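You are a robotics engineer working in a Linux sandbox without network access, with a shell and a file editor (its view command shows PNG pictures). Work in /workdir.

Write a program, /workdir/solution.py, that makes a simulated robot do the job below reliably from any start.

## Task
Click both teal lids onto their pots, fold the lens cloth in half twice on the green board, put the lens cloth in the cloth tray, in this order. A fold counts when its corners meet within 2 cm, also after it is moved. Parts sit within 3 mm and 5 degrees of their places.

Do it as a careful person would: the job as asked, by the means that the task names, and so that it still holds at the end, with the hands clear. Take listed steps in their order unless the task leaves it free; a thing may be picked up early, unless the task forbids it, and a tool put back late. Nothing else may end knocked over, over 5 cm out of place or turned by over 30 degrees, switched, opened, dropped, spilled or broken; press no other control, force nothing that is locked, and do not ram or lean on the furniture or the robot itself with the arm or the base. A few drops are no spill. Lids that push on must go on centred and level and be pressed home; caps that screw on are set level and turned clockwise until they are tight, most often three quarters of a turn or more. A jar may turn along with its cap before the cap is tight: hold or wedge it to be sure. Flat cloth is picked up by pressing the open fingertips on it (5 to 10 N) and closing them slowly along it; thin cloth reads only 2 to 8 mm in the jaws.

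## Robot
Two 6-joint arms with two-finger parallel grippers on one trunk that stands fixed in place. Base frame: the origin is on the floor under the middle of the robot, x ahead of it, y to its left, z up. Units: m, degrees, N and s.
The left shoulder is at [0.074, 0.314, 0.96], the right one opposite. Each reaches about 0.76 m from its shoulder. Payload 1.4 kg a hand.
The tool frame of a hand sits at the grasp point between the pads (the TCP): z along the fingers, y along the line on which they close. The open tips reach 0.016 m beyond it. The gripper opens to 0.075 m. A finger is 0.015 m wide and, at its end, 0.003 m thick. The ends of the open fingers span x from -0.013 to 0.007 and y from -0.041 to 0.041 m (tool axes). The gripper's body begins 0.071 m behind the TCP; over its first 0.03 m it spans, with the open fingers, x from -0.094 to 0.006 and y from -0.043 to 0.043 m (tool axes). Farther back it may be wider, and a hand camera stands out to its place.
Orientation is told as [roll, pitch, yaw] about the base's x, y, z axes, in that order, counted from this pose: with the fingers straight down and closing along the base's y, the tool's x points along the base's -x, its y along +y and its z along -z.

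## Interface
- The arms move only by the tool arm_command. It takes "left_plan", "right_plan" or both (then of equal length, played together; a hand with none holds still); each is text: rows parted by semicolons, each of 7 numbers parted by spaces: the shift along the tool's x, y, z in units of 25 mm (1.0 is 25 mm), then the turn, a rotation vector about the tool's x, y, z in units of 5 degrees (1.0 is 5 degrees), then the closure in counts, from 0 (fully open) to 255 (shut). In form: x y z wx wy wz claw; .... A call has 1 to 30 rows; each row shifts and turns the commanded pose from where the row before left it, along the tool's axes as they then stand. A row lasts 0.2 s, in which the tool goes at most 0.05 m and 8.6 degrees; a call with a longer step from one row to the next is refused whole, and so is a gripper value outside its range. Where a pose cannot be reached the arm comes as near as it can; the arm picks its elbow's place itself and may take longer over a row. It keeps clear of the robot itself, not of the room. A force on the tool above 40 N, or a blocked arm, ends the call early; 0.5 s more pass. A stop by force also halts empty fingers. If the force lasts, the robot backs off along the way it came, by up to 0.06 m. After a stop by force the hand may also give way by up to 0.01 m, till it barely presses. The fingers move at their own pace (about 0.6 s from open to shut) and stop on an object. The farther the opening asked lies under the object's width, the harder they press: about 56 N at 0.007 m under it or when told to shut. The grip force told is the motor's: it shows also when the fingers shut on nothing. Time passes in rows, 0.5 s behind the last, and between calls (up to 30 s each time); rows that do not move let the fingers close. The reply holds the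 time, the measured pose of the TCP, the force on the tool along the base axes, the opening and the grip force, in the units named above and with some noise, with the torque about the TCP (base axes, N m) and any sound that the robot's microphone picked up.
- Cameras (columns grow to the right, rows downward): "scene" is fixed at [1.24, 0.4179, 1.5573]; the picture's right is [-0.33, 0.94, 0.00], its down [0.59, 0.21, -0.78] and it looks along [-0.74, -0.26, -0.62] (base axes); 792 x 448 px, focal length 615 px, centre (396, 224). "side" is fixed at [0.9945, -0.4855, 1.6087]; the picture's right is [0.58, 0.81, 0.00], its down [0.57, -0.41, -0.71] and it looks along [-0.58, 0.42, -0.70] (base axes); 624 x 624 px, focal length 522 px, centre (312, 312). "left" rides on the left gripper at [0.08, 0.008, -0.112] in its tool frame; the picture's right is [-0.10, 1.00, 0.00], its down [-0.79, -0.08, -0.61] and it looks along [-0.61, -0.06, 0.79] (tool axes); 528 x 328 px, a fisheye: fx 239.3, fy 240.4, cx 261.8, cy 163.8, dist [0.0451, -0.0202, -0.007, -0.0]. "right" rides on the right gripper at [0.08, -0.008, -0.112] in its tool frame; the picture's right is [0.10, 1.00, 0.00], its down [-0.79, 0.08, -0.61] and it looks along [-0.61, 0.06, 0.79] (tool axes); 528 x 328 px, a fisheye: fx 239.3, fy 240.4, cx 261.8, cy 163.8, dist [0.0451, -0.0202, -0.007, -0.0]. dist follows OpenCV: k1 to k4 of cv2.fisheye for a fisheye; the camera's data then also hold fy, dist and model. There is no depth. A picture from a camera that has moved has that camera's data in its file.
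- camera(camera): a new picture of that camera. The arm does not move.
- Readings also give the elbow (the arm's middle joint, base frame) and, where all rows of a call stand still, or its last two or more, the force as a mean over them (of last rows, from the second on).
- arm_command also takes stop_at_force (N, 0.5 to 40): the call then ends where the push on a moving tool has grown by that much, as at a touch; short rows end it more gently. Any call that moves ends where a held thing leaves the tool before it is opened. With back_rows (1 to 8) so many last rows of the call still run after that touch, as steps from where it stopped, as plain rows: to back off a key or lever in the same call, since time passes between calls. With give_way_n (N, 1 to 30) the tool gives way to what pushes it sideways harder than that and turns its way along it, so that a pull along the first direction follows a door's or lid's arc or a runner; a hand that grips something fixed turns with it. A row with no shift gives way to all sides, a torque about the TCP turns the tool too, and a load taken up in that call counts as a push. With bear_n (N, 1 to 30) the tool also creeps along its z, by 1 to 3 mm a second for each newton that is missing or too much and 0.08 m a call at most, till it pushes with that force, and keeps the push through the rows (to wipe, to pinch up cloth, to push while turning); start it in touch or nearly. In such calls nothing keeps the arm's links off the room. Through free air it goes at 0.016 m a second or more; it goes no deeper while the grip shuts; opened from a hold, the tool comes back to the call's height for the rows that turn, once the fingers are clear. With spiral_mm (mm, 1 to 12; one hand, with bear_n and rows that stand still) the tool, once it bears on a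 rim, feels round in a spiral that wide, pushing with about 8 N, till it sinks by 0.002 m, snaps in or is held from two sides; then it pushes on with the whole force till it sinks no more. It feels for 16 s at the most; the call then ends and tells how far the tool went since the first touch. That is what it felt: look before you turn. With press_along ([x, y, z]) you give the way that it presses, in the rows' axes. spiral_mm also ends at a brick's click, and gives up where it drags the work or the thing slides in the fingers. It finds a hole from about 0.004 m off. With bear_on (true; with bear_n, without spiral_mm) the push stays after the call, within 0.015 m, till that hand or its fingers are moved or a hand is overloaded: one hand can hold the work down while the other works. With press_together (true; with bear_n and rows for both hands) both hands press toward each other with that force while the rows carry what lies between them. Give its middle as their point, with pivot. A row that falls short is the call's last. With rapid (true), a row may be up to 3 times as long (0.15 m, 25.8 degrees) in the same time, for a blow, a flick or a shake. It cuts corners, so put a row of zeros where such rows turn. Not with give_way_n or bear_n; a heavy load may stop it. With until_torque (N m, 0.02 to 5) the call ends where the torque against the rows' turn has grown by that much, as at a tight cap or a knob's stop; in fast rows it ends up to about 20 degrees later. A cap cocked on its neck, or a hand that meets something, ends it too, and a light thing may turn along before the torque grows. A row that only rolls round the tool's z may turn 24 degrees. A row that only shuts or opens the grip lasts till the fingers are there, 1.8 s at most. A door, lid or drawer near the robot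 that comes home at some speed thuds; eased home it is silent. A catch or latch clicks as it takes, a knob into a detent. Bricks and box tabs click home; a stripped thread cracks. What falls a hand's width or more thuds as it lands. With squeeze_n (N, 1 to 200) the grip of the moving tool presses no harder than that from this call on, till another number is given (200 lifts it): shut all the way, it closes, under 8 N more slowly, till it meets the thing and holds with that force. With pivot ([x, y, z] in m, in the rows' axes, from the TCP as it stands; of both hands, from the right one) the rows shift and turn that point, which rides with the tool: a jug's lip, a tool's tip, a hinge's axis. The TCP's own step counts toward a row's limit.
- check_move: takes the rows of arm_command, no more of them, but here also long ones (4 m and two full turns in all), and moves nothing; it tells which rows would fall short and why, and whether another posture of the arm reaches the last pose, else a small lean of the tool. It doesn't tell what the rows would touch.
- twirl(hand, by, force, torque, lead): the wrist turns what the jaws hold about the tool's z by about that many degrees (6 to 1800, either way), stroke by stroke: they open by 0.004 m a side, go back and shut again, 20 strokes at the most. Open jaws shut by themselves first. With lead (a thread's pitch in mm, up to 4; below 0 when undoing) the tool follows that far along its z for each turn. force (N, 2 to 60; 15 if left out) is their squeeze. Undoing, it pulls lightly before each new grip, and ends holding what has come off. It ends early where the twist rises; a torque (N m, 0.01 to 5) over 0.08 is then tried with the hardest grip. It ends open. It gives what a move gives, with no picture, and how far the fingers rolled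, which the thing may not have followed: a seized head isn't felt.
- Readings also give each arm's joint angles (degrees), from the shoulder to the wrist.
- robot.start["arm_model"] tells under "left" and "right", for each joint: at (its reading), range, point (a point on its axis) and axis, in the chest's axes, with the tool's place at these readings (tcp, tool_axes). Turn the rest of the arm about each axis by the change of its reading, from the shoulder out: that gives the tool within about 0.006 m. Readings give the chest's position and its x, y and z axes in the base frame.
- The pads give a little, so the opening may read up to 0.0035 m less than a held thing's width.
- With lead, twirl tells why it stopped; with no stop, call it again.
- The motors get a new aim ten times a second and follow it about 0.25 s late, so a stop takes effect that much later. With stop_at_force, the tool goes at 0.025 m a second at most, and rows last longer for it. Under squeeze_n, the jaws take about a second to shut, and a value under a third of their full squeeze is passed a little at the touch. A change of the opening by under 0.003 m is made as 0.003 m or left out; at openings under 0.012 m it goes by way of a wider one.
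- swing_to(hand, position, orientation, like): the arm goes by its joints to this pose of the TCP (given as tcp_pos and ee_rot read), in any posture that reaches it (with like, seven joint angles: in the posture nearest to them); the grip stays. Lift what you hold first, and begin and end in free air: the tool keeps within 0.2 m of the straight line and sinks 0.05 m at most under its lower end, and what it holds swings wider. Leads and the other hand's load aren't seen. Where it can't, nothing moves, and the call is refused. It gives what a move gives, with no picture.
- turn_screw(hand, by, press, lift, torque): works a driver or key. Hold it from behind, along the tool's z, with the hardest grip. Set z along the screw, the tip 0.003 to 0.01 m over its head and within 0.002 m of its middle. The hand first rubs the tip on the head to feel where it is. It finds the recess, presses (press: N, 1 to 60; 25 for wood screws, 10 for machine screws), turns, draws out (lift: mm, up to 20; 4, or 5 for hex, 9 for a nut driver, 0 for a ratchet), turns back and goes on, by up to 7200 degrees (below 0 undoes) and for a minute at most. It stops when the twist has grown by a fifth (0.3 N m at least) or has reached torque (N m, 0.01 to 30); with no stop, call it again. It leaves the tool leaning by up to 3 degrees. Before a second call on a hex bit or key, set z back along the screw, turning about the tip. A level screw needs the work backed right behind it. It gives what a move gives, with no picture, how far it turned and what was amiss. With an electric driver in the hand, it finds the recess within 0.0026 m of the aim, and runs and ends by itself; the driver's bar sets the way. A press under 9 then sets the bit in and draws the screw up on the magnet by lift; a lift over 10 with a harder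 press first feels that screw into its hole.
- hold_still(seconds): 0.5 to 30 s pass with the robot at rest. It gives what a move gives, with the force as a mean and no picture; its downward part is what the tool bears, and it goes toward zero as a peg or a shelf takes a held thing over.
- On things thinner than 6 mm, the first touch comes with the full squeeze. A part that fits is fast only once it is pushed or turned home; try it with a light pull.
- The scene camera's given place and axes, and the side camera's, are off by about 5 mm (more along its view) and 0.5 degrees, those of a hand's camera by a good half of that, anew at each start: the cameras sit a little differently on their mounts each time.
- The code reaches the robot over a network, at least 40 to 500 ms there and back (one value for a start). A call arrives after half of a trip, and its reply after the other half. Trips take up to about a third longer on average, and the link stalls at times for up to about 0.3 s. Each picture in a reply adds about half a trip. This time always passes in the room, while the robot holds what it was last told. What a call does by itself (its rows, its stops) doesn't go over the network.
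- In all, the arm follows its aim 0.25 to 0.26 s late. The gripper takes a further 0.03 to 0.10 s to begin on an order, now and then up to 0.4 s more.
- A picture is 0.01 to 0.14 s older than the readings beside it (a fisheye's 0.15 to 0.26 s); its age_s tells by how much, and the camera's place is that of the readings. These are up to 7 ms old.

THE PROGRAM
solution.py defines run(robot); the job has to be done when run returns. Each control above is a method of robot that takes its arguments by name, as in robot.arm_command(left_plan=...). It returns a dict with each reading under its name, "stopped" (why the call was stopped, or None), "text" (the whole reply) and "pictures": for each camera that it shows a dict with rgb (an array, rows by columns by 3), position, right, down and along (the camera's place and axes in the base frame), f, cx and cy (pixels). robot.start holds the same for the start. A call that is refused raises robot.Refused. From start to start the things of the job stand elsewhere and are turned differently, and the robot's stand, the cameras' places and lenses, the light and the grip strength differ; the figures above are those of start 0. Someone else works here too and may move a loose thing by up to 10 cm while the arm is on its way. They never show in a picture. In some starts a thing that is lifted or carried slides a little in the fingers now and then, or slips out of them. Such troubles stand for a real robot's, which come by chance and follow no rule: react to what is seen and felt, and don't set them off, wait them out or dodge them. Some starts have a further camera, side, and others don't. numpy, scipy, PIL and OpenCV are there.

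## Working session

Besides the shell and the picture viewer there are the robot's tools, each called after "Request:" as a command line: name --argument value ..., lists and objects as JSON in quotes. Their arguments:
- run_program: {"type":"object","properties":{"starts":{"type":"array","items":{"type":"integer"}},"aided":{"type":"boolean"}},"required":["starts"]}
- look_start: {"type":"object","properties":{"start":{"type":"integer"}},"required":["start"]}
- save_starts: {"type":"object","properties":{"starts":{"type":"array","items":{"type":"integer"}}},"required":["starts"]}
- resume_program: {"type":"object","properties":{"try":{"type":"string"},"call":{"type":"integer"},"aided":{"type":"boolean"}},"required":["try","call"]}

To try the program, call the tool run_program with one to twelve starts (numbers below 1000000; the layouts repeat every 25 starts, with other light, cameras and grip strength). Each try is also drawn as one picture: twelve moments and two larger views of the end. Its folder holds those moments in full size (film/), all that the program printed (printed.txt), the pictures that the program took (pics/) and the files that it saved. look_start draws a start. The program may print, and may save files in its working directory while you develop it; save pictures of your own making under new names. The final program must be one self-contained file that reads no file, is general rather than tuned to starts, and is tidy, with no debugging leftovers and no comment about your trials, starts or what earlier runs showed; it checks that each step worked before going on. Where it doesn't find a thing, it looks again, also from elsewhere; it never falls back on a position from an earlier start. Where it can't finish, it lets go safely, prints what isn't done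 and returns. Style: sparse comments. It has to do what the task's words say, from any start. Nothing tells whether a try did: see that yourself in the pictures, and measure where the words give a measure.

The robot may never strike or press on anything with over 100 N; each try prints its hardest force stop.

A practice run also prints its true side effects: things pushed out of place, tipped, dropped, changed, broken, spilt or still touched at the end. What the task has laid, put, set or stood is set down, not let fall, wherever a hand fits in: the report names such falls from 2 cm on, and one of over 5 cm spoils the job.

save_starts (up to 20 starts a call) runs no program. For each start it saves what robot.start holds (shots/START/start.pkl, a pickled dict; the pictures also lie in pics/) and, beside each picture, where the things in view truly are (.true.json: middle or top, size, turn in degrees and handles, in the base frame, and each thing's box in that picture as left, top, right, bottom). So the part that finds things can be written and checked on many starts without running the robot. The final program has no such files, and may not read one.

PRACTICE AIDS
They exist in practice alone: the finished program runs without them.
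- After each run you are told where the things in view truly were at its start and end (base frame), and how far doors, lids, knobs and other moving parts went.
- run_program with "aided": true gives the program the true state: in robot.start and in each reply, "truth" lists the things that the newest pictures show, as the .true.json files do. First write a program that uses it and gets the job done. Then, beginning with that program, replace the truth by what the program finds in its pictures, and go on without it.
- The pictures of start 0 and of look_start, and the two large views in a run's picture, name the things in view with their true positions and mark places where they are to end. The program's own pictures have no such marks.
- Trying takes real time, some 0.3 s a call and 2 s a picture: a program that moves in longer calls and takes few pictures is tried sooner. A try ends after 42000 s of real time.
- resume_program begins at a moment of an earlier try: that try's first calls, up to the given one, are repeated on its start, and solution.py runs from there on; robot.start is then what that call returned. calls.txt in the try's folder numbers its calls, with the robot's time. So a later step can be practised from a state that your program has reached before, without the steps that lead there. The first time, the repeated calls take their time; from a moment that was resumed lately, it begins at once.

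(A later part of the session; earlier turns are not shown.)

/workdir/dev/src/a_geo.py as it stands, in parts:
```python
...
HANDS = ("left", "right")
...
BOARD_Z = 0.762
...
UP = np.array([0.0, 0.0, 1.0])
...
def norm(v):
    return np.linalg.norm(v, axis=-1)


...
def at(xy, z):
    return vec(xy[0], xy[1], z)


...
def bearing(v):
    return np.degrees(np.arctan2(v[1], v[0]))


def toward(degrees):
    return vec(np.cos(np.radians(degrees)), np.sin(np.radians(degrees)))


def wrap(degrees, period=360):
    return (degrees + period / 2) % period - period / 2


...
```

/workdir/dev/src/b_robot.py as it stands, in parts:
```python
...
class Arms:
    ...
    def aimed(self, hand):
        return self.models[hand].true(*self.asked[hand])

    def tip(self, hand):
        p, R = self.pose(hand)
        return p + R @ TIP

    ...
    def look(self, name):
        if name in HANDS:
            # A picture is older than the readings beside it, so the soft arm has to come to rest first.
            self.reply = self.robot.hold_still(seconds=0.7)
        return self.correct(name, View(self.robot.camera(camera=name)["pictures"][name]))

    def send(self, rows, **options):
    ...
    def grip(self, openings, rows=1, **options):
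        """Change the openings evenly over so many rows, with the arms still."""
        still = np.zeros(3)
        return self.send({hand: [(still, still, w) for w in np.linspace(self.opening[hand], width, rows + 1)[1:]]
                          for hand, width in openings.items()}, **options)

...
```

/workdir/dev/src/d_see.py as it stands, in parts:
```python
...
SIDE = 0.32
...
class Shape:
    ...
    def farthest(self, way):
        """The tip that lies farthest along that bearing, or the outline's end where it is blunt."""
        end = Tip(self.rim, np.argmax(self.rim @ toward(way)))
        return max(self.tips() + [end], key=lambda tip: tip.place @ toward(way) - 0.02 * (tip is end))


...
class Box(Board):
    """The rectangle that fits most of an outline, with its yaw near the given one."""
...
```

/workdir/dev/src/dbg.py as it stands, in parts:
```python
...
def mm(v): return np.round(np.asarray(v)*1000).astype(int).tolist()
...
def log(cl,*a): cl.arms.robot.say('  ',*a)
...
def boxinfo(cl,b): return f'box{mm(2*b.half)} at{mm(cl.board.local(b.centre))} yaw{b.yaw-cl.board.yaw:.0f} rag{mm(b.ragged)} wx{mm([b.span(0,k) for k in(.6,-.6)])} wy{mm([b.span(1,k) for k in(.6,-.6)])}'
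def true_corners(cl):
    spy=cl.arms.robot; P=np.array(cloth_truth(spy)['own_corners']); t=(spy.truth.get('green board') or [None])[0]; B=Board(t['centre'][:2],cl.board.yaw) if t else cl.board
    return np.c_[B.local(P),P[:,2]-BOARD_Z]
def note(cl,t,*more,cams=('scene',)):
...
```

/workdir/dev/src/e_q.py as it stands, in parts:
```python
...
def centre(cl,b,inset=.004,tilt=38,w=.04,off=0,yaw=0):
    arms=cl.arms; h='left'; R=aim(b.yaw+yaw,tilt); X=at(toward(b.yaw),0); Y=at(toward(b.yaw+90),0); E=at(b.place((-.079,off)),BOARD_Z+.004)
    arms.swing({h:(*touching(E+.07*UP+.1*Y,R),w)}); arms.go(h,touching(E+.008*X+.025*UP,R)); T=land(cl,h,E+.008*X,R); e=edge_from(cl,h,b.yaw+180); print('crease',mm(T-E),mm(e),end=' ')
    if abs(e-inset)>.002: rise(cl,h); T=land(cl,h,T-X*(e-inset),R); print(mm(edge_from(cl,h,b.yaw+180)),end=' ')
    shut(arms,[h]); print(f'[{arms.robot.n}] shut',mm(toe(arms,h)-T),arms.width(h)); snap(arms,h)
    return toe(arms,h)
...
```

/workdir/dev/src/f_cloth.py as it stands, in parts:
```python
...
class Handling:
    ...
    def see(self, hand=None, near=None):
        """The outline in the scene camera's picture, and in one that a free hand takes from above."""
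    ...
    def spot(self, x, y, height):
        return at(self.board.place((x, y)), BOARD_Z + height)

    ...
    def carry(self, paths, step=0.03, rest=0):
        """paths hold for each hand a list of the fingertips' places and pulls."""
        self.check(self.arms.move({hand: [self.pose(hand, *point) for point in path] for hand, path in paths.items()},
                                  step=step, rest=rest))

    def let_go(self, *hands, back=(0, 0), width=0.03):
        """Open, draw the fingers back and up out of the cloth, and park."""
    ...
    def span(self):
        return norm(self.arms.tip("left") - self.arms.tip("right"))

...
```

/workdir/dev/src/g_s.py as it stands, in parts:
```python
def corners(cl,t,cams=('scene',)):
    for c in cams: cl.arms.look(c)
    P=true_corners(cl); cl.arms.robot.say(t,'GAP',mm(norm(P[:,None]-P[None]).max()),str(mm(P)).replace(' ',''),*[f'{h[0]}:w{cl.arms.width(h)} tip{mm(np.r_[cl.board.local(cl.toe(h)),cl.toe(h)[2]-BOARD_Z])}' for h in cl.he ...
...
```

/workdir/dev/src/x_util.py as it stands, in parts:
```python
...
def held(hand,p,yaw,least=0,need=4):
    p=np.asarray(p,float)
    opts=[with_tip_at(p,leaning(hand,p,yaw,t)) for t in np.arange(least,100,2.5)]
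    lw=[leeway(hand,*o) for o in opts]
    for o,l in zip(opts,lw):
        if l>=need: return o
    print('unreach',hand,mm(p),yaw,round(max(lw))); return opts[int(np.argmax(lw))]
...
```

View /workdir/dev/s1.png

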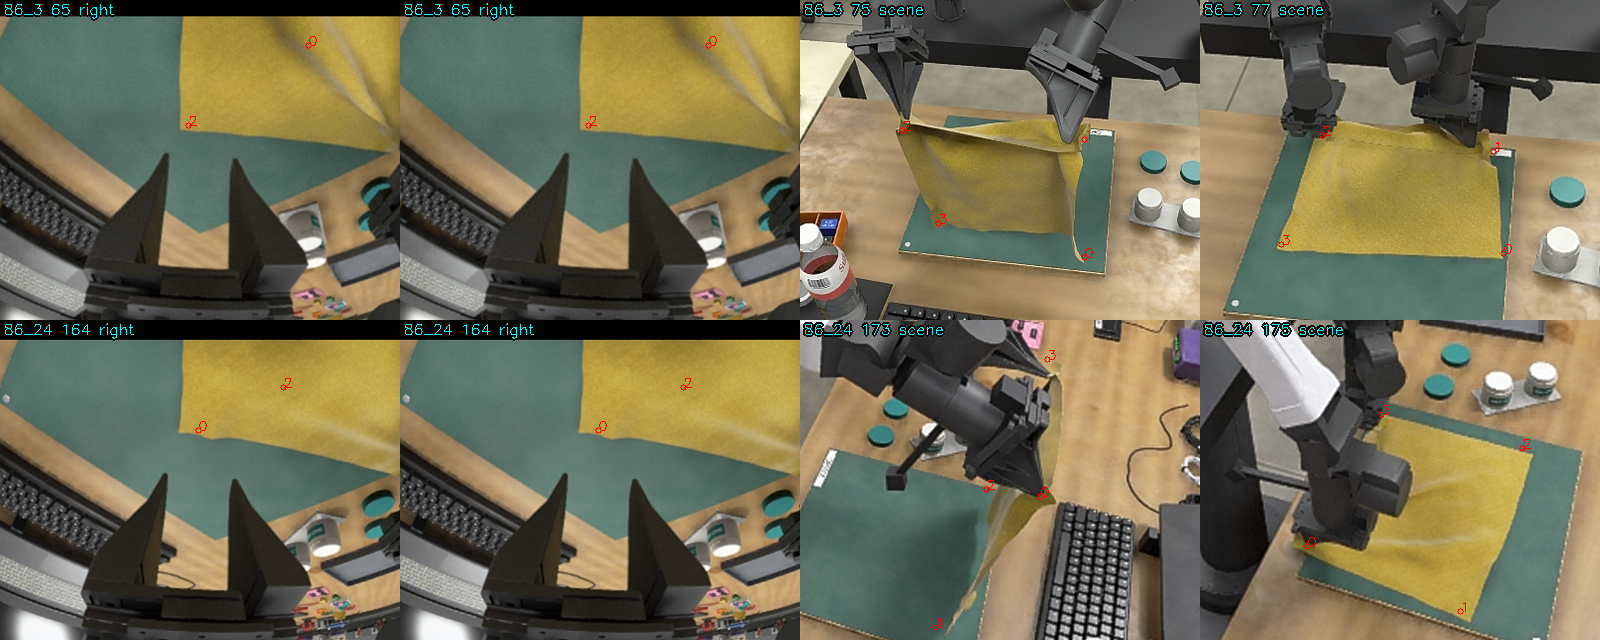

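```bash
cd /workdir/dev; cat >> src/g_s.py <<'E'
def reheld(cl):
    cl.held={h:bearing(cl.arms.aimed(h)[1][:,1])-90-(cl.board.yaw-s*90) for h,s in(('left',1),('right',-1))}; log(cl,'held',{h:round(wrap(v)) for h,v in cl.held.items()})
def fwd(cl,inset=.035,w=.04):
    a=cl.arms; sh=cl.see(); C=[sh.farthest(cl.board.yaw+s*45).place for s in(1,-1)]; mid=(C[0]+C[1])/2; line=bearing(C[0]-C[1]); out=at(toward(line-90),0); span=cl.span()
    F=at(mid,BOARD_Z)-out*SIDE/2; r=SIDE/2-inset
    def taut(pts): return {h:[(p+s*at(toward(line),0)*(span+.01)/2,line+90+90*s) for p in pts] for h,s in(('left',1),('right',-1))}
    here=(a.tip('left')+a.tip('right'))/2; t0=np.degrees(np.arccos(np.clip((here-F)@out/r,-1,1)))
    arc=lambda t:F+r*np.cos(np.radians(t))*out+(r*np.sin(np.radians(t))*.9)*UP
    cl.carry(taut([arc(t) for t in(140,115,90)]),step=.025,rest=1); corners(cl,'top')
    cl.carry(taut([arc(t) for t in(65,40,20)]),step=.025,rest=1); corners(cl,'over')
    cl.carry(taut([F+r*out+.01*UP]),step=.02,rest=1); corners(cl,'laid',('scene','left','right'))
    a.grip({h:w for h in HANDS},6); corners(cl,'open',('scene','left','right'))
    cl.let_go(*HANDS,width=w); corners(cl,'done'); b=Box(cl.see('right').rim,cl.board.yaw); note(cl,'half',boxinfo(cl,b))
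E
./x 'reheld(cl); fwd(cl)' g_s.py
```

```text
built
```

Request:
resume_program --try "086_start3" --call 77 --aided true

```text
start 3: the program ran to its end; ended at 182 s after 25 calls; force stops 0; side effects: none; picture: runs/097_start3/film.png
truly, at the start (base frame, m): lens pad holder middle [0.497, 0.203, 0.774], turned -100.0 degrees; teal lid middle [0.386, 0.254, 0.756], turned -82.0 degrees; teal lid middle [0.368, 0.176, 0.756], turned -77.0 degrees; lens cloth middle [0.407, -0.404, 0.773], its own corners [[0.504, -0.349, 0.755], [0.487, -0.452, 0.751], [0.443, -0.432, 0.76], [0.308, -0.344, 0.751]], 25% lying open; green board top [0.461, -0.084, 0.762], turned -91.0 degrees; cloth tray top [0.391, 0.478, 0.754], turned -93.0 degrees; cloth tray middle [0.391, 0.478, 0.76], turned -93.0 degrees; green board middle [0.461, -0.084, 0.756], turned -91.0 degrees; memory chip middle [0.604, 0.594, 0.757], turned -90.0 degrees; microchip middle [0.604, 0.646, 0.757], turned -90.0 degrees
truly, at the end (base frame, m): lens pad holder middle [0.497, 0.203, 0.774], turned -100.0 degrees; teal lid middle [0.386, 0.254, 0.756], turned -82.0 degrees; teal lid middle [0.368, 0.176, 0.756], turned -77.0 degrees; lens cloth middle [0.429, -0.073, 0.768], its own corners [[0.457, 0.086, 0.763], [0.498, 0.072, 0.763], [0.502, -0.22, 0.763], [0.48, -0.221, 0.763]], 46% lying open; green board top [0.461, -0.084, 0.762], turned -91.0 degrees; cloth tray top [0.391, 0.478, 0.754], turned -93.0 degrees; green board middle [0.461, -0.084, 0.756], turned -91.0 degrees; cloth tray middle [0.391, 0.478, 0.76], turned -93.0 degrees; relay middle [0.599, -0.396, 0.765], turned -82.0 degrees; bottle cap middle [0.748, -0.312, 0.971], turned -125.0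 degrees; water bottle middle [0.748, -0.312, 0.864], turned -125.0 degrees; relay middle [0.635, -0.391, 0.765], turned -82.0 degrees; cordless keyboard middle [0.795, -0.075, 0.764], turned -92.0 degrees; open parts tray middle [0.625, -0.435, 0.767], turned -82.0 degrees; capacitor middle [0.614, -0.479, 0.77], turned -82.0 degrees; capacitor middle [0.647, -0.474, 0.77], turned -82.0 degrees
```

Request:
resume_program --try "086_start24" --call 175 --aided true

```text
start 24: the program ran to its end; ended at 362 s after 25 calls; force stops 0; side effects: none; picture: runs/098_start24/film.png
truly, at the start (base frame, m): lens pad holder middle [0.57, 0.094, 0.774], turned 37.0 degrees; teal lid middle [0.449, 0.153, 0.756], turned -80.0 degrees; teal lid middle [0.442, 0.064, 0.756], turned -69.0 degrees; lens cloth middle [0.465, -0.514, 0.769], its own corners [[0.581, -0.49, 0.755], [0.527, -0.573, 0.752], [0.473, -0.557, 0.779], [0.388, -0.417, 0.751]], 30% lying open; green board top [0.526, -0.183, 0.762], turned -90.0 degrees; cloth tray top [0.461, 0.348, 0.754], turned -83.0 degrees; cloth tray middle [0.461, 0.348, 0.76], turned -83.0 degrees; green board middle [0.526, -0.183, 0.756], turned -90.0 degrees; memory chip middle [0.654, 0.494, 0.757], turned -90.0 degrees; microchip middle [0.654, 0.546, 0.757], turned -90.0 degrees
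truly, at the end (base frame, m): lens pad holder middle [0.57, 0.094, 0.774], turned 37.0 degrees; teal lid middle [0.449, 0.153, 0.756], turned -80.0 degrees; teal lid middle [0.442, 0.064, 0.756], turned -69.0 degrees; lens cloth middle [0.527, -0.194, 0.765], its own corners [[0.576, -0.341, 0.763], [0.569, -0.357, 0.763], [0.607, -0.045, 0.765], [0.617, -0.078, 0.763]], 47% lying open; green board top [0.526, -0.183, 0.762], turned -90.0 degrees; cloth tray top [0.461, 0.348, 0.754], turned -83.0 degrees; green board middle [0.526, -0.183, 0.756], turned -90.0 degrees; cloth tray middle [0.461, 0.348, 0.76], turned -83.0 degrees; cordless keyboard middle [0.845, -0.175, 0.764], turned -92.0 degrees; bottle cap middle [0.798, -0.412, 0.971], turned -125.0 degrees; water bottle middle [0.798, -0.412, 0.864], turned -125.0 degrees; relay middle [0.649, -0.496, 0.765], turned -82.0 degrees; relay middle [0.685, -0.491, 0.765], turned -82.0 degrees; terminal block middle [0.657, -0.538, 0.76], turned -82.0 degrees
```

```bash
cd /workdir/dev; cat ../runs/09[78]_start*/notes.txt; W=.5 PX=400 python3 v.py crop 6 270 97_3:2-90 98_24:2-90
```

```text
[0] t149    held {'left': 1, 'right': -91}
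[3] t152 top GAP 322 [[-6,169,1],[-86,146,112],[-90,-107,86],[21,-137,1]] l:w0.002 tip[-118, 130, 107] r:w0.0018 tip[-110, -102, 107]
[5] t156 over GAP 307 [[-6,169,1],[34,155,45],[32,-101,19],[21,-137,1]] l:w0.002 tip[1, 138, 38] r:w0.0018 tip[11, -96, 39]
[11] t161 laid GAP 307 [[-6,169,1],[43,155,19],[43,-105,1],[21,-137,1]] l:w0.002 tip[10, 138, 10] r:w0.0018 tip[21, -96, 10]
[17] t168 open GAP 308 [[-6,170,1],[32,161,1],[47,-126,1],[21,-137,1]] l:w0.0399 tip[2, 167, 7] r:w0.0396 tip[18, -119, 8]
[21] t176 done GAP 309 [[-6,170,1],[35,156,1],[43,-135,1],[21,-137,1]]
[25] t182 half box[150, 306] at[-38, 15] yaw2 rag3 wx[152, 150] wy[296, 305] pairs [41, -13, 0] [-22, -1, 0] span 299 open 0.46 top 34
[0] t333    held {'left': 2, 'right': -92}
[3] t336 top GAP 339 [[-77,-127,94],[44,-173,1],[80,140,2],[-57,140,84]] l:w0.0019 tip[-77, 133, 92] r:w0.0019 tip[-97, -115, 112]
[5] t338 over GAP 314 [[43,-139,24],[45,-173,1],[80,140,3],[66,132,42]] l:w0.0019 tip[47, 122, 41] r:w0.0019 tip[21, -129, 38]
[11] t343 laid GAP 314 [[53,-142,2],[45,-174,1],[80,139,3],[79,132,20]] l:w0.0019 tip[61, 121, 17] r:w0.0019 tip[31, -130, 11]
[17] t348 open GAP 315 [[53,-154,3],[45,-174,1],[80,140,1],[90,106,1]] l:w0.0398 tip[74, 144, 18] r:w0.0397 tip[28, -151, 9]
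[21] t356 done GAP 314 [[51,-158,1],[45,-174,1],[80,139,3],[90,106,1]]
[25] t362 half box[151, 312] at[-2, -7] yaw-7 rag5 wx[157, 147] wy[317, 309] pairs [10, -33, -2] [-7, -16, 0] span 288 open 0.47 top 25
```

View /workdir/dev/s1.png

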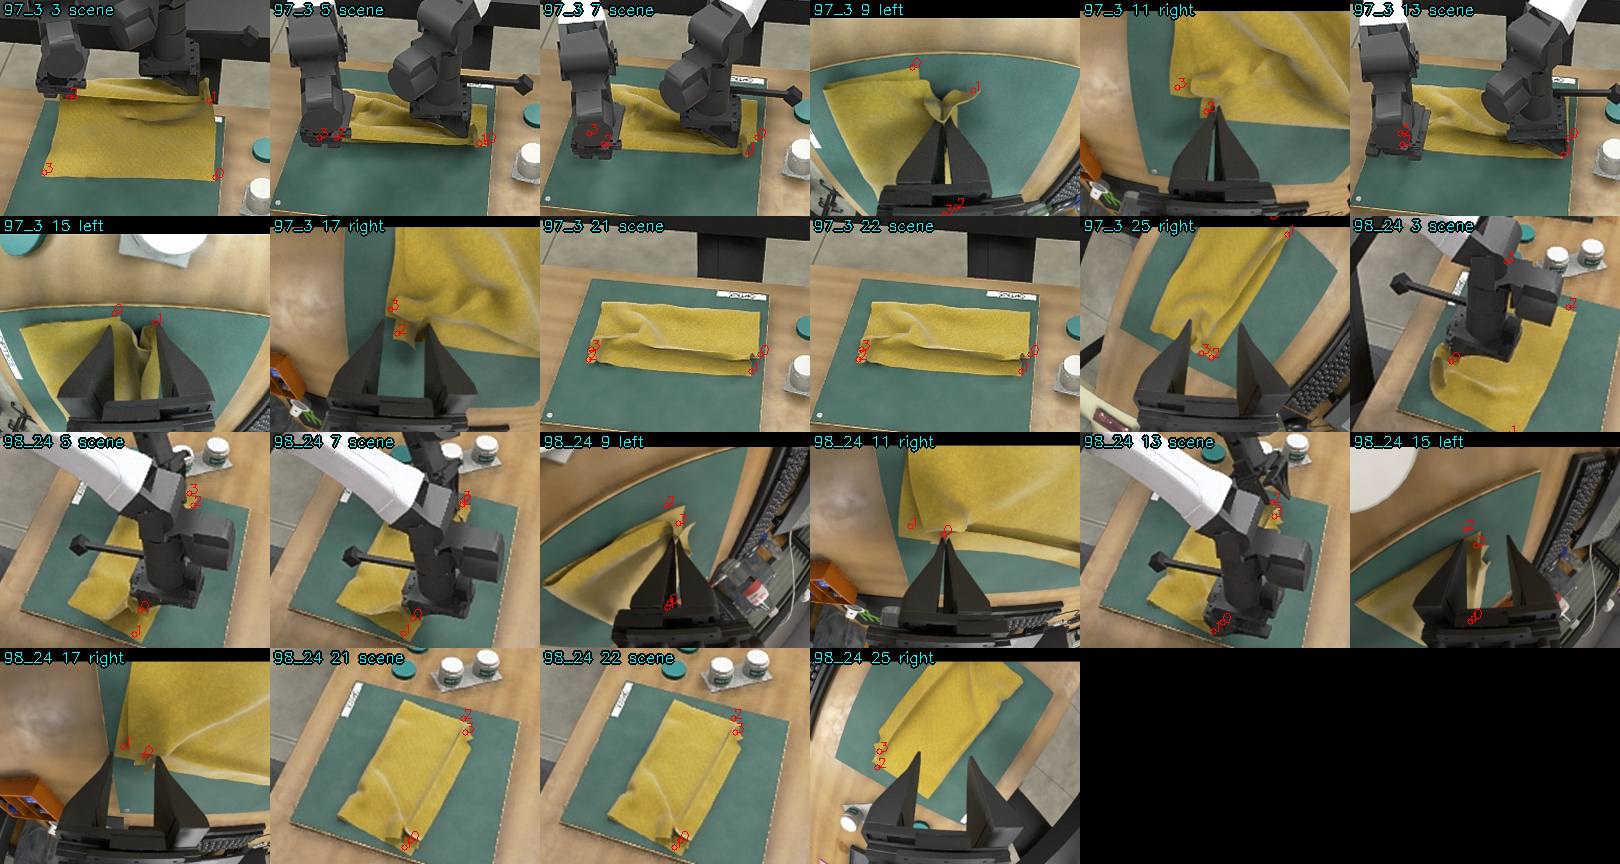

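```bash
cd /workdir/dev; cat >> src/g_s.py <<'E'
def pairs(cl):
    cl.arms.look('scene'); P=true_corners(cl); k=np.argsort(P[:,1]); return mm(norm(P[k[2]]-P[k[3]])),mm(norm(P[k[0]]-P[k[1]]))
def lays(cl,profiles,n=4,aside=-.038,stretch=.008):
    a=cl.arms; span=cl.span()+stretch; yaw=cl.board.yaw+90; end=np.clip(.385-cl.board.centre[0],-.135,-.02)
    def taut(path): return {h:[(cl.spot(end+x,aside,z)+s*at(toward(yaw),0)*span/2,yaw+90+90*s) for x,z in path] for h,s in(('left',1),('right',-1))}
    cl.carry(taut([(.12,.1),(.12,.18)]),rest=2); corners(cl,'hang')
    for name,(path,step) in profiles.items():
        out=[]
        for i in range(n):
            cl.carry(taut([(path[0][0],.18),path[0]]),rest=2); cl.carry(taut(path[1:]),step=step,rest=1); out.append(pairs(cl))
            cl.carry(taut([(.05,.09),(.12,.18)]))
        log(cl,name,out)
PROF=dict(old=([(.22,.17),(0,.01)],.03),shallow=([(.26,.145),(.13,.105),(0,.01)],.03),fast=([(.26,.145),(.13,.105),(0,.01)],.048),vee=([(.26,.145),(.2,.12),(.1,.115),(0,.01)],.03),
  low=([(.26,.145),(.18,.115),(.06,.05),(0,.01)],.03))
E
./x 'reheld(cl); lays(cl,PROF)' g_s.py; python3 st.py 'pinch . yaw' 86 82 | grep -E '^(86_24|82_10|82_15|82_17) ' | tail -40 | cut -c1-100 | awk '{k=$1; a[k]=a[k]" "$2} END{for(k in a) print k,a[k]}'
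```

```text
built
82_15  [88] [122] [139] [153] [168] [185] [185]
82_17  [74] [90] [101] [111] [126] [141] [158] [158]
82_10  [97] [123] [150] [166] [180] [196]
86_24  [17] [42] [61] [70] [80] [103] [131] [150] [161] [171] [192] [192]
```

Request:
resume_program --try "096_start3" --call 95 --aided true

```text
start 3: the program ran to its end; ended at 354 s after 82 calls; force stops 0; side effects: optics cloth is still touched; picture: runs/099_start3/film.png
truly, at the start (base frame, m): lens pad holder middle [0.497, 0.203, 0.774], turned -100.0 degrees; teal lid middle [0.386, 0.254, 0.756], turned -82.0 degrees; teal lid middle [0.368, 0.176, 0.756], turned -77.0 degrees; lens cloth middle [0.407, -0.404, 0.773], its own corners [[0.504, -0.349, 0.755], [0.487, -0.452, 0.751], [0.443, -0.432, 0.76], [0.308, -0.344, 0.751]], 25% lying open; green board top [0.461, -0.084, 0.762], turned -91.0 degrees; cloth tray top [0.391, 0.478, 0.754], turned -93.0 degrees; cloth tray middle [0.391, 0.478, 0.76], turned -93.0 degrees; green board middle [0.461, -0.084, 0.756], turned -91.0 degrees; memory chip middle [0.604, 0.594, 0.757], turned -90.0 degrees; microchip middle [0.604, 0.646, 0.757], turned -90.0 degrees
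truly, at the end (base frame, m): lens pad holder middle [0.497, 0.203, 0.774], turned -100.0 degrees; teal lid middle [0.386, 0.254, 0.756], turned -82.0 degrees; teal lid middle [0.368, 0.176, 0.756], turned -77.0 degrees; lens cloth middle [0.5, -0.122, 0.868], its own corners [[0.533, 0.035, 0.799], [0.486, -0.018, 0.841], [0.512, -0.263, 0.794], [0.537, -0.273, 0.804]], 17% lying open; green board top [0.461, -0.084, 0.762], turned -91.0 degrees; cloth tray top [0.391, 0.478, 0.754], turned -93.0 degrees; green board middle [0.461, -0.084, 0.756], turned -91.0 degrees; relay middle [0.599, -0.396, 0.765], turned -82.0 degrees; bottle cap middle [0.748, -0.312, 0.971], turned -125.0 degrees; relay middle [0.635, -0.391, 0.765], turned -82.0 degrees; water bottle middle [0.748, -0.312, 0.864], turned -125.0 degrees; terminal block middle [0.607, -0.438, 0.76], turned -82.0 degrees; open parts tray middle [0.625, -0.435, 0.767], turned -82.0 degrees; terminal block middle [0.639, -0.433, 0.76], turned -82.0 degrees; capacitor middle [0.614, -0.479, 0.77], turned -82.0 degrees; capacitor middle [0.647, -0.474, 0.77], turned -82.0 degrees
```

Request:
resume_program --try "086_start24" --call 192 --aided true

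```text
start 24: the program ran to its end; ended at 521 s after 82 calls; force stops 0; side effects: optics cloth is still touched; picture: runs/100_start24/film.png
truly, at the start (base frame, m): lens pad holder middle [0.57, 0.094, 0.774], turned 37.0 degrees; teal lid middle [0.449, 0.153, 0.756], turned -80.0 degrees; teal lid middle [0.442, 0.064, 0.756], turned -69.0 degrees; lens cloth middle [0.465, -0.514, 0.769], its own corners [[0.581, -0.49, 0.755], [0.527, -0.573, 0.752], [0.473, -0.557, 0.779], [0.388, -0.417, 0.751]], 30% lying open; green board top [0.526, -0.183, 0.762], turned -90.0 degrees; cloth tray top [0.461, 0.348, 0.754], turned -83.0 degrees; cloth tray middle [0.461, 0.348, 0.76], turned -83.0 degrees; green board middle [0.526, -0.183, 0.756], turned -90.0 degrees; memory chip middle [0.654, 0.494, 0.757], turned -90.0 degrees; microchip middle [0.654, 0.546, 0.757], turned -90.0 degrees
truly, at the end (base frame, m): lens pad holder middle [0.57, 0.094, 0.774], turned 37.0 degrees; teal lid middle [0.449, 0.153, 0.756], turned -80.0 degrees; teal lid middle [0.442, 0.064, 0.756], turned -69.0 degrees; lens cloth middle [0.517, -0.219, 0.858], its own corners [[0.527, -0.376, 0.798], [0.559, -0.373, 0.806], [0.517, -0.067, 0.779], [0.492, -0.075, 0.775]], 14% lying open; green board top [0.526, -0.183, 0.762], turned -90.0 degrees; cloth tray top [0.461, 0.348, 0.754], turned -83.0 degrees; green board middle [0.526, -0.183, 0.756], turned -90.0 degrees; relay middle [0.649, -0.496, 0.765], turned -82.0 degrees; bottle cap middle [0.798, -0.412, 0.971], turned -125.0 degrees; relay middle [0.685, -0.491, 0.765], turned -82.0 degrees; terminal block middle [0.657, -0.538, 0.76], turned -82.0 degrees; water bottle middle [0.798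, -0.412, 0.864], turned -125.0 degrees; open parts tray middle [0.675, -0.535, 0.767], turned -82.0 degrees; terminal block middle [0.689, -0.533, 0.76], turned -82.0 degrees; capacitor middle [0.664, -0.579, 0.77], turned -82.0 degrees; capacitor middle [0.697, -0.575, 0.77], turned -82.0 degrees
```

```bash
cd /workdir/dev; cat ../runs/099_start*/notes.txt ../runs/100_start*/notes.txt
```

```text
[0] t179    held {'left': 5, 'right': 5}
[2] t182 hang GAP 303 [[51,118,37],[-25,37,117],[22,-184,33],[55,-179,36]] l:w0.0023 tip[37, 97, 176] r:w0.0018 tip[37, -173, 177]
[18] t215    old [(134, 6), (67, 6), (69, 9), (79, 8)]
[34] t250    shallow [(73, 8), (75, 9), (74, 8), (72, 9)]
[50] t283    fast [(76, 9), (71, 9), (77, 9), (76, 9)]
[66] t319    vee [(73, 9), (73, 9), (72, 9), (71, 10)]
[82] t354    low [(73, 9), (76, 9), (76, 9), (76, 8)]
[0] t363    held {'left': -4, 'right': 176}
[2] t366 hang GAP 316 [[-4,-189,38],[3,-183,40],[4,127,33],[-26,118,30]] l:w0.0019 tip[-14, 96, 177] r:w0.0022 tip[-13, -151, 183]
[18] t395    old [(5, 6), (3, 5), (2, 4), (3, 4)]
[34] t427    shallow [(3, 5), (3, 4), (3, 4), (2, 5)]
[50] t457    fast [(2, 4), (2, 3), (1, 4), (2, 3)]
[66] t489    vee [(2, 2), (2, 3), (1, 3), (2, 3)]
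[82] t521    low [(2, 3), (2, 3), (2, 2), (2, 3)]
```

```bash
cd /workdir/dev; W=.42 PX=500 python3 v.py crop 4 400 96_3:1-17 99_3:2 86_24:179 86_0:121 86_20:97
```

```text
(no output)
```

View /workdir/dev/s1.png

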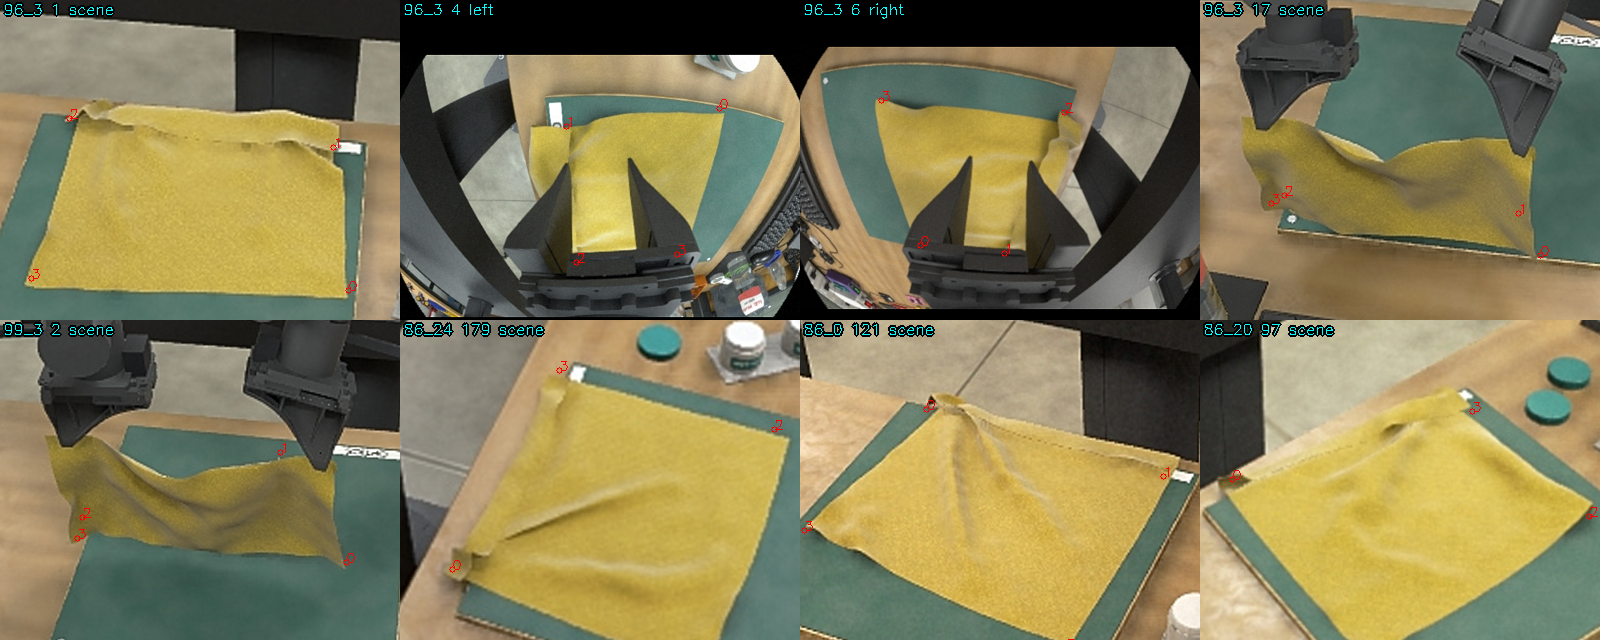

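```bash
cd /workdir/dev; cat >> src/g_s.py <<'E'
def shake(cl,d,n=3,hold=1):
    a=cl.arms; z=np.zeros(3); rows={}
    for h in cl.held:
        v=a.asked[h][1].T@np.asarray(d,float); seq=[.5]+[-1,1]*n+[-.5]
        rows[h]=[(v*k/hold,z,0.) for k in seq for _ in range(hold)]+[(z,z,0.)]*3
    return a.send(rows,rapid=True)
def shakes(cl):
    a=cl.arms; span=cl.span()+.008; yaw=cl.board.yaw+90
    def taut(path): return {h:[(cl.spot(x,-.038,z)+s*at(toward(yaw),0)*span/2,yaw+90+90*s) for x,z in path] for h,s in(('left',1),('right',-1))}
    cl.carry(taut([(.04,.1),(.04,.24)]),rest=2); corners(cl,'hang')
    for d,hold in(((.05,0,0),1),((.1,0,0),2),((0,0,.08),1),((.1,0,0),1),((0,0,.14),1),((.14,0,0),1)):
        st=shake(cl,d,3,hold); corners(cl,f'{d} {hold} {st}')
E
./x 'reheld(cl); shakes(cl)' g_s.py
```

```text
built
```

Request:
resume_program --try "096_start3" --call 95 --aided true

```text
start 3: the program ran to its end; ended at 195 s after 14 calls; force stops 0; side effects: optics cloth is still touched; picture: runs/101_start3/film.png
truly, at the start (base frame, m): lens pad holder middle [0.497, 0.203, 0.774], turned -100.0 degrees; teal lid middle [0.386, 0.254, 0.756], turned -82.0 degrees; teal lid middle [0.368, 0.176, 0.756], turned -77.0 degrees; lens cloth middle [0.407, -0.404, 0.773], its own corners [[0.504, -0.349, 0.755], [0.487, -0.452, 0.751], [0.443, -0.432, 0.76], [0.308, -0.344, 0.751]], 25% lying open; green board top [0.461, -0.084, 0.762], turned -91.0 degrees; cloth tray top [0.391, 0.478, 0.754], turned -93.0 degrees; cloth tray middle [0.391, 0.478, 0.76], turned -93.0 degrees; green board middle [0.461, -0.084, 0.756], turned -91.0 degrees; memory chip middle [0.604, 0.594, 0.757], turned -90.0 degrees; microchip middle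 [0.604, 0.646, 0.757], turned -90.0 degrees
truly, at the end (base frame, m): lens pad holder middle [0.497, 0.203, 0.774], turned -100.0 degrees; teal lid middle [0.386, 0.254, 0.756], turned -82.0 degrees; teal lid middle [0.368, 0.176, 0.756], turned -77.0 degrees; lens cloth middle [0.545, -0.12, 0.942], its own corners [[0.579, 0.029, 0.876], [0.481, -0.048, 0.951], [0.528, -0.264, 0.86], [0.57, -0.257, 0.868]], 13% lying open; green board top [0.461, -0.084, 0.762], turned -91.0 degrees; cloth tray top [0.391, 0.478, 0.754], turned -93.0 degrees; bottle cap middle [0.748, -0.312, 0.971], turned -125.0 degrees; water bottle middle [0.748, -0.312, 0.864], turned -125.0 degrees; green board middle [0.461, -0.084, 0.756], turned -91.0 degrees; relay middle [0.599, -0.396, 0.765], turned -82.0 degrees; relay middle [0.635, -0.391, 0.765], turned -82.0 degrees; terminal block middle [0.607, -0.438, 0.76], turned -82.0 degrees; open parts tray middle [0.625, -0.435, 0.767], turned -82.0 degrees; terminal block middle [0.639, -0.433, 0.76], turned -82.0 degrees; capacitor middle [0.614, -0.479, 0.77], turned -82.0 degrees; capacitor middle [0.647, -0.474, 0.77], turned -82.0 degrees
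```

```bash
cd /workdir/dev; cat ../runs/101_start*/notes.txt
```

```text
[0] t179    held {'left': 5, 'right': 5}
[2] t183 hang GAP 301 [[72,114,95],[-28,47,170],[36,-185,92],[80,-179,101]] l:w0.0023 tip[42, 98, 232] r:w0.0018 tip[41, -176, 237]
[4] t186 (0.05, 0, 0) 1 None GAP 299 [[73,113,98],[-28,48,175],[23,-182,94],[66,-176,98]] l:w0.0023 tip[44, 100, 236] r:w0.0018 tip[42, -173, 238]
[6] t188 (0.1, 0, 0) 2 out of reach in row 2 (row 2: the arm can't take that pose from this posture; short by 0.009 m and 0.0 degrees) GAP 297 [[124,110,110],[10,54,186],[52,-178,98],[97,-175,103]] l:w0.0023 tip[79, 103, 232] r:w0.0018 tip[73, -172, 241]
[8] t190 (0, 0, 0.08) 1 out of reach in row 1 (row 1: the arm can't take that pose from this posture; short by 0.038 m and 0.0 degrees) GAP 298 [[109,117,108],[13,42,183],[70,-178,97],[113,-172,106]] l:w0.0023 tip[81, 101, 239] r:w0.0018 tip[74, -172, 243]
[10] t191 (0.1, 0, 0) 1 out of reach in row 1 (row 1: the arm can't take that pose from this posture; short by 0.047 m and 0.0 degrees) GAP 298 [[112,116,109],[14,40,185],[69,-179,98],[111,-174,106]] l:w0.0023 tip[82, 101, 243] r:w0.0018 tip[76, -173, 243]
[12] t193 (0, 0, 0.14) 1 out of reach in row 1 (row 1: the arm can't take that pose from this posture; short by 0.067 m and 0.0 degrees) GAP 299 [[109,116,100],[12,42,177],[71,-180,96],[114,-174,105]] l:w0.0023 tip[83, 101, 249] r:w0.0018 tip[76, -173, 242]
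[14] t194 (0.14, 0, 0) 1 out of reach in row 1 (row 1: the arm can't take that pose from this posture; short by 0.072 m and 0.0 degrees) GAP 298 [[115,115,114],[20,35,189],[65,-179,98],[109,-173,106]] l:w0.0023 tip[82, 102, 246] r:w0.0018 tip[78, -173, 243]
```

```bash
cd /workdir/dev; cat >> src/g_s.py <<'E'
def relay(cl,over=.016,crease=.40):
    span=cl.span()+.008; yaw=cl.board.yaw+90; end=np.clip(crease-cl.board.centre[0],-.135,-.02); aside=-(.18+over-.158)
    def taut(path): return {h:[(cl.spot(end+x,aside,z)+s*at(toward(yaw),0)*span/2,yaw+90+90*s) for x,z in path] for h,s in(('left',1),('right',-1))}
    cl.carry(taut([(.12,.1),(.12,.18),(.24,.17),(.24,.145)]),rest=2); cl.carry(taut([(.12,.105),(0,.01)]),rest=1); log(cl,'pairs',pairs(cl))
    cl.let_go(*HANDS, back=-0.04 * toward(cl.board.yaw), width=0.018)
E
./x 'reheld(cl); relay(cl); flip2(cl)' g_s.py
```

```text
built
```

Request:
resume_program --try "086_start24" --call 192 --aided true

```text
start 24: the program ran to its end; ended at 433 s after 50 calls; force stops 0; side effects: none; picture: runs/102_start24/film.png
truly, at the start (base frame, m): lens pad holder middle [0.57, 0.094, 0.774], turned 37.0 degrees; teal lid middle [0.449, 0.153, 0.756], turned -80.0 degrees; teal lid middle [0.442, 0.064, 0.756], turned -69.0 degrees; lens cloth middle [0.465, -0.514, 0.769], its own corners [[0.581, -0.49, 0.755], [0.527, -0.573, 0.752], [0.473, -0.557, 0.779], [0.388, -0.417, 0.751]], 30% lying open; green board top [0.526, -0.183, 0.762], turned -90.0 degrees; cloth tray top [0.461, 0.348, 0.754], turned -83.0 degrees; cloth tray middle [0.461, 0.348, 0.76], turned -83.0 degrees; green board middle [0.526, -0.183, 0.756], turned -90.0 degrees; memory chip middle [0.654, 0.494, 0.757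], turned -90.0 degrees; microchip middle [0.654, 0.546, 0.757], turned -90.0 degrees
truly, at the end (base frame, m): lens pad holder middle [0.57, 0.094, 0.774], turned 37.0 degrees; teal lid middle [0.449, 0.153, 0.756], turned -80.0 degrees; teal lid middle [0.442, 0.064, 0.756], turned -69.0 degrees; lens cloth middle [0.473, -0.127, 0.769], its own corners [[0.525, -0.044, 0.763], [0.454, -0.088, 0.764], [0.546, -0.052, 0.766], [0.546, -0.057, 0.764]], 25% lying open; green board top [0.526, -0.183, 0.762], turned -90.0 degrees; cloth tray top [0.461, 0.348, 0.754], turned -83.0 degrees; green board middle [0.526, -0.183, 0.756], turned -90.0 degrees; cloth tray middle [0.461, 0.348, 0.76], turned -83.0 degrees
```

```bash
cd /workdir/dev; cat ../runs/102_start*/notes.txt;  W=.42 PX=400 python3 v.py crop 5 320 102_24:5-90
```

```text
[0] t363    held {'left': -4, 'right': 176}
[3] t370    pairs (6, 8)
[10] t383 half box[159, 314] at[-59, -23] yaw-1 rag4 wx[159, 163] wy[318, 310] pairs [-1, -5, -2] [-2, -7, 0] span 315 open 0.5 top 11
[10] t383    overhang 0
[31] t408    faces z 5 [-2, 2, -3] 0.0018
[33] t410 lift GAP 309 [[12,-173,66],[13,-171,61],[20,130,4],[19,126,2]] r:w0.0018 tip[-71, -151, 80]
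[35] t413 top GAP 224 [[12,-33,158],[-60,16,110],[20,130,4],[19,126,2]] r:w0.0018 tip[-70, -21, 157]
[37] t415 over GAP 92 [[-27,120,63],[-63,106,36],[20,131,4],[19,126,2]] r:w0.0018 tip[-67, 91, 94]
[39] t418 laid GAP 100 [[-9,139,1],[-74,94,2],[19,131,5],[19,126,2]] r:w0.0018 tip[-65, 124, 15]
[41] t419 open GAP 99 [[-3,139,1],[-73,94,2],[19,132,4],[19,126,1]] r:w0.0124 tip[-66, 122, 13]
[43] t421 out GAP 99 [[-2,139,1],[-73,94,2],[19,131,4],[19,126,1]]
[46] t426 done GAP 99 [[-2,139,1],[-73,94,2],[19,131,4],[19,126,2]]
[50] t433 quarter box[160, 153] at[-57, 60] yaw3 rag4 wx[161, 158] wy[159, 149] GAP 99 rel[[7,16],[-63,-28],[28,9],[28,4]] open 0.25 top 35
```

View /workdir/dev/s1.png

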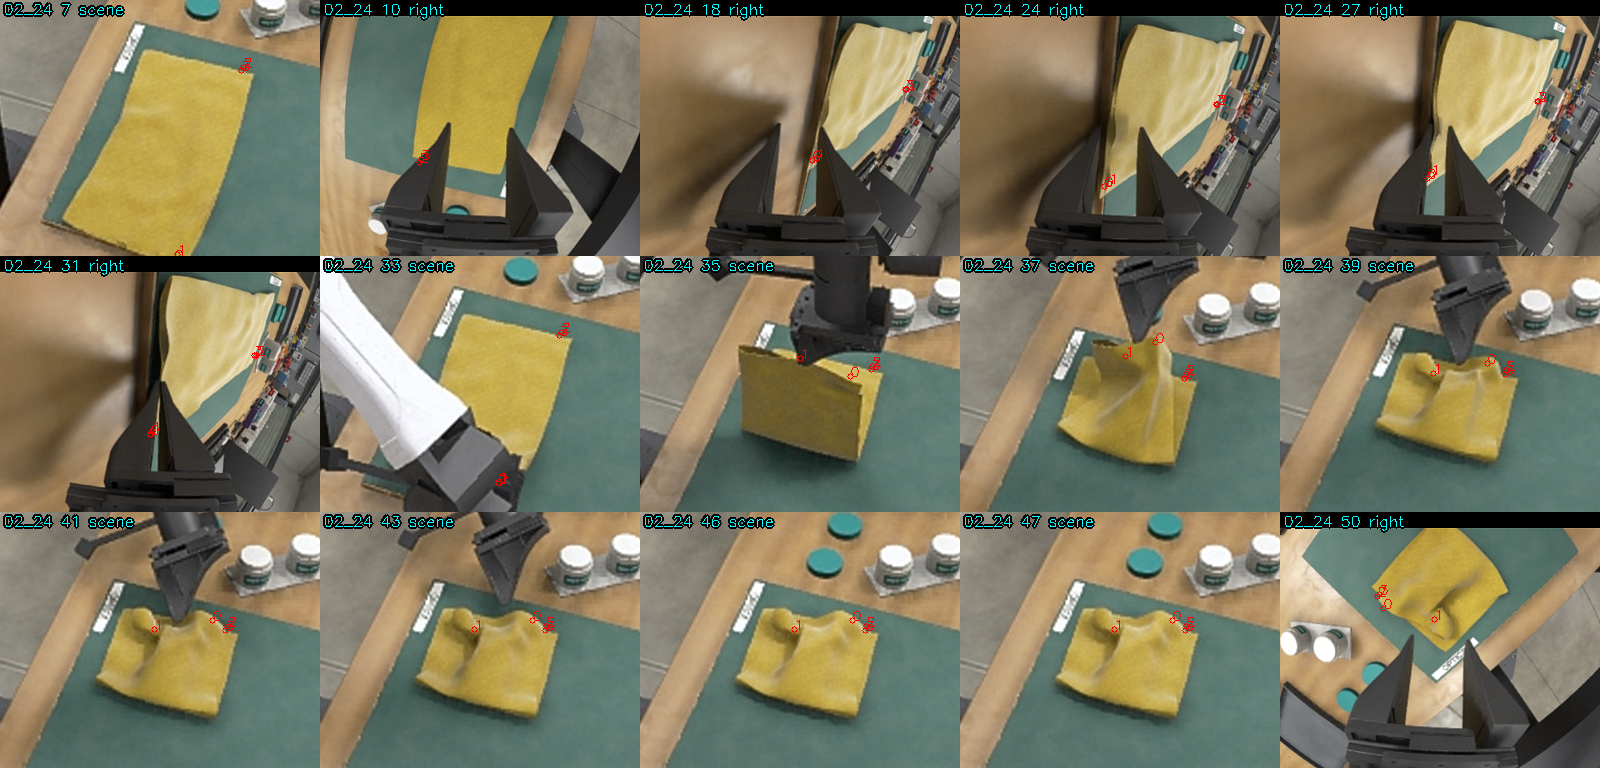

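```bash
cd /workdir/dev; ./x 'reheld(cl); relay(cl,.031); flip2(cl)' g_s.py
```

```text
built
```

Request:
resume_program --try "086_start24" --call 192 --aided true

```text
start 24: the program ran to its end; ended at 436 s after 49 calls; force stops 0; side effects: none; picture: runs/103_start24/film.png
truly, at the start (base frame, m): lens pad holder middle [0.57, 0.094, 0.774], turned 37.0 degrees; teal lid middle [0.449, 0.153, 0.756], turned -80.0 degrees; teal lid middle [0.442, 0.064, 0.756], turned -69.0 degrees; lens cloth middle [0.465, -0.514, 0.769], its own corners [[0.581, -0.49, 0.755], [0.527, -0.573, 0.752], [0.473, -0.557, 0.779], [0.388, -0.417, 0.751]], 30% lying open; green board top [0.526, -0.183, 0.762], turned -90.0 degrees; cloth tray top [0.461, 0.348, 0.754], turned -83.0 degrees; cloth tray middle [0.461, 0.348, 0.76], turned -83.0 degrees; green board middle [0.526, -0.183, 0.756], turned -90.0 degrees; memory chip middle [0.654, 0.494, 0.757], turned -90.0 degrees; microchip middle [0.654, 0.546, 0.757], turned -90.0 degrees
truly, at the end (base frame, m): lens pad holder middle [0.57, 0.094, 0.774], turned 37.0 degrees; teal lid middle [0.449, 0.153, 0.756], turned -80.0 degrees; teal lid middle [0.442, 0.064, 0.756], turned -69.0 degrees; lens cloth middle [0.484, -0.159, 0.768], its own corners [[0.571, -0.246, 0.763], [0.531, -0.056, 0.763], [0.548, -0.057, 0.765], [0.549, -0.073, 0.763]], 31% lying open; green board top [0.526, -0.183, 0.762], turned -90.0 degrees; cloth tray top [0.461, 0.348, 0.754], turned -83.0 degrees; green board middle [0.526, -0.183, 0.756], turned -90.0 degrees; cloth tray middle [0.461, 0.348, 0.76], turned -83.0 degrees; cordless keyboard middle [0.845, -0.175, 0.764], turned -92.0 degrees
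```

```bash
cd /workdir/dev; ./x 'flip2(cl,dx=.035)' g_s.py
```

```text
built
```

Request:
resume_program --try "103_start24" --call 199 --aided true

```text
start 24: the program ran to its end; ended at 437 s after 44 calls; force stops 0; side effects: none; picture: runs/104_start24/film.png
truly, at the start (base frame, m): lens pad holder middle [0.57, 0.094, 0.774], turned 37.0 degrees; teal lid middle [0.449, 0.153, 0.756], turned -80.0 degrees; teal lid middle [0.442, 0.064, 0.756], turned -69.0 degrees; lens cloth middle [0.465, -0.514, 0.769], its own corners [[0.581, -0.49, 0.755], [0.527, -0.573, 0.752], [0.473, -0.557, 0.779], [0.388, -0.417, 0.751]], 30% lying open; green board top [0.526, -0.183, 0.762], turned -90.0 degrees; cloth tray top [0.461, 0.348, 0.754], turned -83.0 degrees; cloth tray middle [0.461, 0.348, 0.76], turned -83.0 degrees; green board middle [0.526, -0.183, 0.756], turned -90.0 degrees; memory chip middle [0.654, 0.494, 0.757], turned -90.0 degrees; microchip middle [0.654, 0.546, 0.757], turned -90.0 degrees
truly, at the end (base frame, m): lens pad holder middle [0.57, 0.094, 0.774], turned 37.0 degrees; teal lid middle [0.449, 0.153, 0.756], turned -80.0 degrees; teal lid middle [0.442, 0.064, 0.756], turned -69.0 degrees; lens cloth middle [0.488, -0.17, 0.767], its own corners [[0.591, -0.284, 0.763], [0.536, -0.06, 0.771], [0.546, -0.06, 0.765], [0.549, -0.073, 0.763]], 34% lying open; green board top [0.526, -0.183, 0.762], turned -90.0 degrees; cloth tray top [0.461, 0.348, 0.754], turned -83.0 degrees; green board middle [0.526, -0.183, 0.756], turned -90.0 degrees; cloth tray middle [0.461, 0.348, 0.76], turned -83.0 degrees; cordless keyboard middle [0.845, -0.175, 0.764], turned -92.0 degrees; bottle cap middle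 [0.798, -0.412, 0.971], turned -125.0 degrees; relay middle [0.649, -0.496, 0.765], turned -82.0 degrees; water bottle middle [0.798, -0.412, 0.864], turned -125.0 degrees
```

```bash
cd /workdir/dev; cat ../runs/10[34]_start*/notes.txt;  W=.36 PX=400 python3 v.py crop 6 270 103_24:31,35,37,39,46,50 104_24:24,28,30,32,39,43
```

```text
[0] t363    held {'left': -4, 'right': 176}
[3] t370    pairs (5, 9)
[10] t388 half box[159, 316] at[-58, -40] yaw-1 rag4 wx[160, 162] wy[322, 312] pairs [-1, -4, -2] [-2, -9, -2] span 315 open 0.49 top 10
[10] t388    overhang 18
[30] t411    faces z 5 [-1, 1, 0] 0.0017
[32] t413 lift GAP 317 [[14,-205,-10],[-5,-189,61],[24,111,4],[22,110,2]] r:w0.0017 tip[-71, -155, 74]
[34] t416 top GAP 232 [[42,-91,1],[0,-64,153],[24,111,4],[22,110,2]] r:w0.0017 tip[-68, -37, 142]
[36] t418 over GAP 191 [[48,-65,1],[-5,99,84],[24,112,4],[22,110,2]] r:w0.0017 tip[-66, 65, 87]
[38] t421 laid GAP 189 [[47,-64,1],[1,117,33],[22,116,4],[22,110,2]] r:w0.0017 tip[-65, 97, 10]
[40] t423 open GAP 193 [[47,-65,1],[1,123,2],[22,116,5],[22,110,2]] r:w0.0118 tip[-64, 93, 13]
[42] t424 out GAP 194 [[46,-63,1],[4,127,1],[21,126,3],[22,110,1]]
[45] t429 done GAP 194 [[46,-63,1],[4,127,1],[21,126,3],[22,110,1]]
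[49] t436 quarter box[159, 195] at[-54, 27] yaw3 rag15 wx[159, 140] wy[207, 164] GAP 194 rel[[22,-138],[-19,52],[-2,51],[-1,35]] open 0.31 top 38
[4] t388 half box[159, 316] at[-58, -40] yaw-1 rag5 wx[160, 162] wy[322, 312] pairs [-1, -4, -2] [-2, -9, -2] span 315 open 0.49 top 10
[4] t388    overhang 19
[25] t412    faces z 6 [0, 0, -1] 0.0017
[27] t414 lift GAP 299 [[6,-180,48],[13,-176,79],[23,113,4],[22,110,2]] r:w0.0017 tip[-36, -154, 70]
[29] t417 top GAP 257 [[39,-144,1],[13,-45,158],[23,113,4],[22,110,2]] r:w0.0017 tip[-34, -38, 141]
[31] t420 over GAP 215 [[65,-97,4],[8,75,107],[23,113,4],[22,110,2]] r:w0.0017 tip[-29, 61, 85]
[33] t422 laid GAP 219 [[66,-97,1],[7,111,32],[23,114,3],[22,110,2]] r:w0.0017 tip[-27, 92, 11]
[35] t424 open GAP 218 [[66,-97,1],[13,111,25],[22,116,4],[22,110,2]] r:w0.0115 tip[-27, 89, 12]
[37] t426 out GAP 231 [[66,-100,1],[9,123,9],[19,123,3],[22,110,1]]
[40] t431 done GAP 231 [[66,-100,1],[9,123,9],[19,123,3],[22,110,1]]
[44] t437 quarter box[160, 224] at[-52, 10] yaw5 rag23 wx[161, 120] wy[237, 172] GAP 231 rel[[37,-164],[-20,59],[-10,59],[-7,46]] open 0.34 top 32
```

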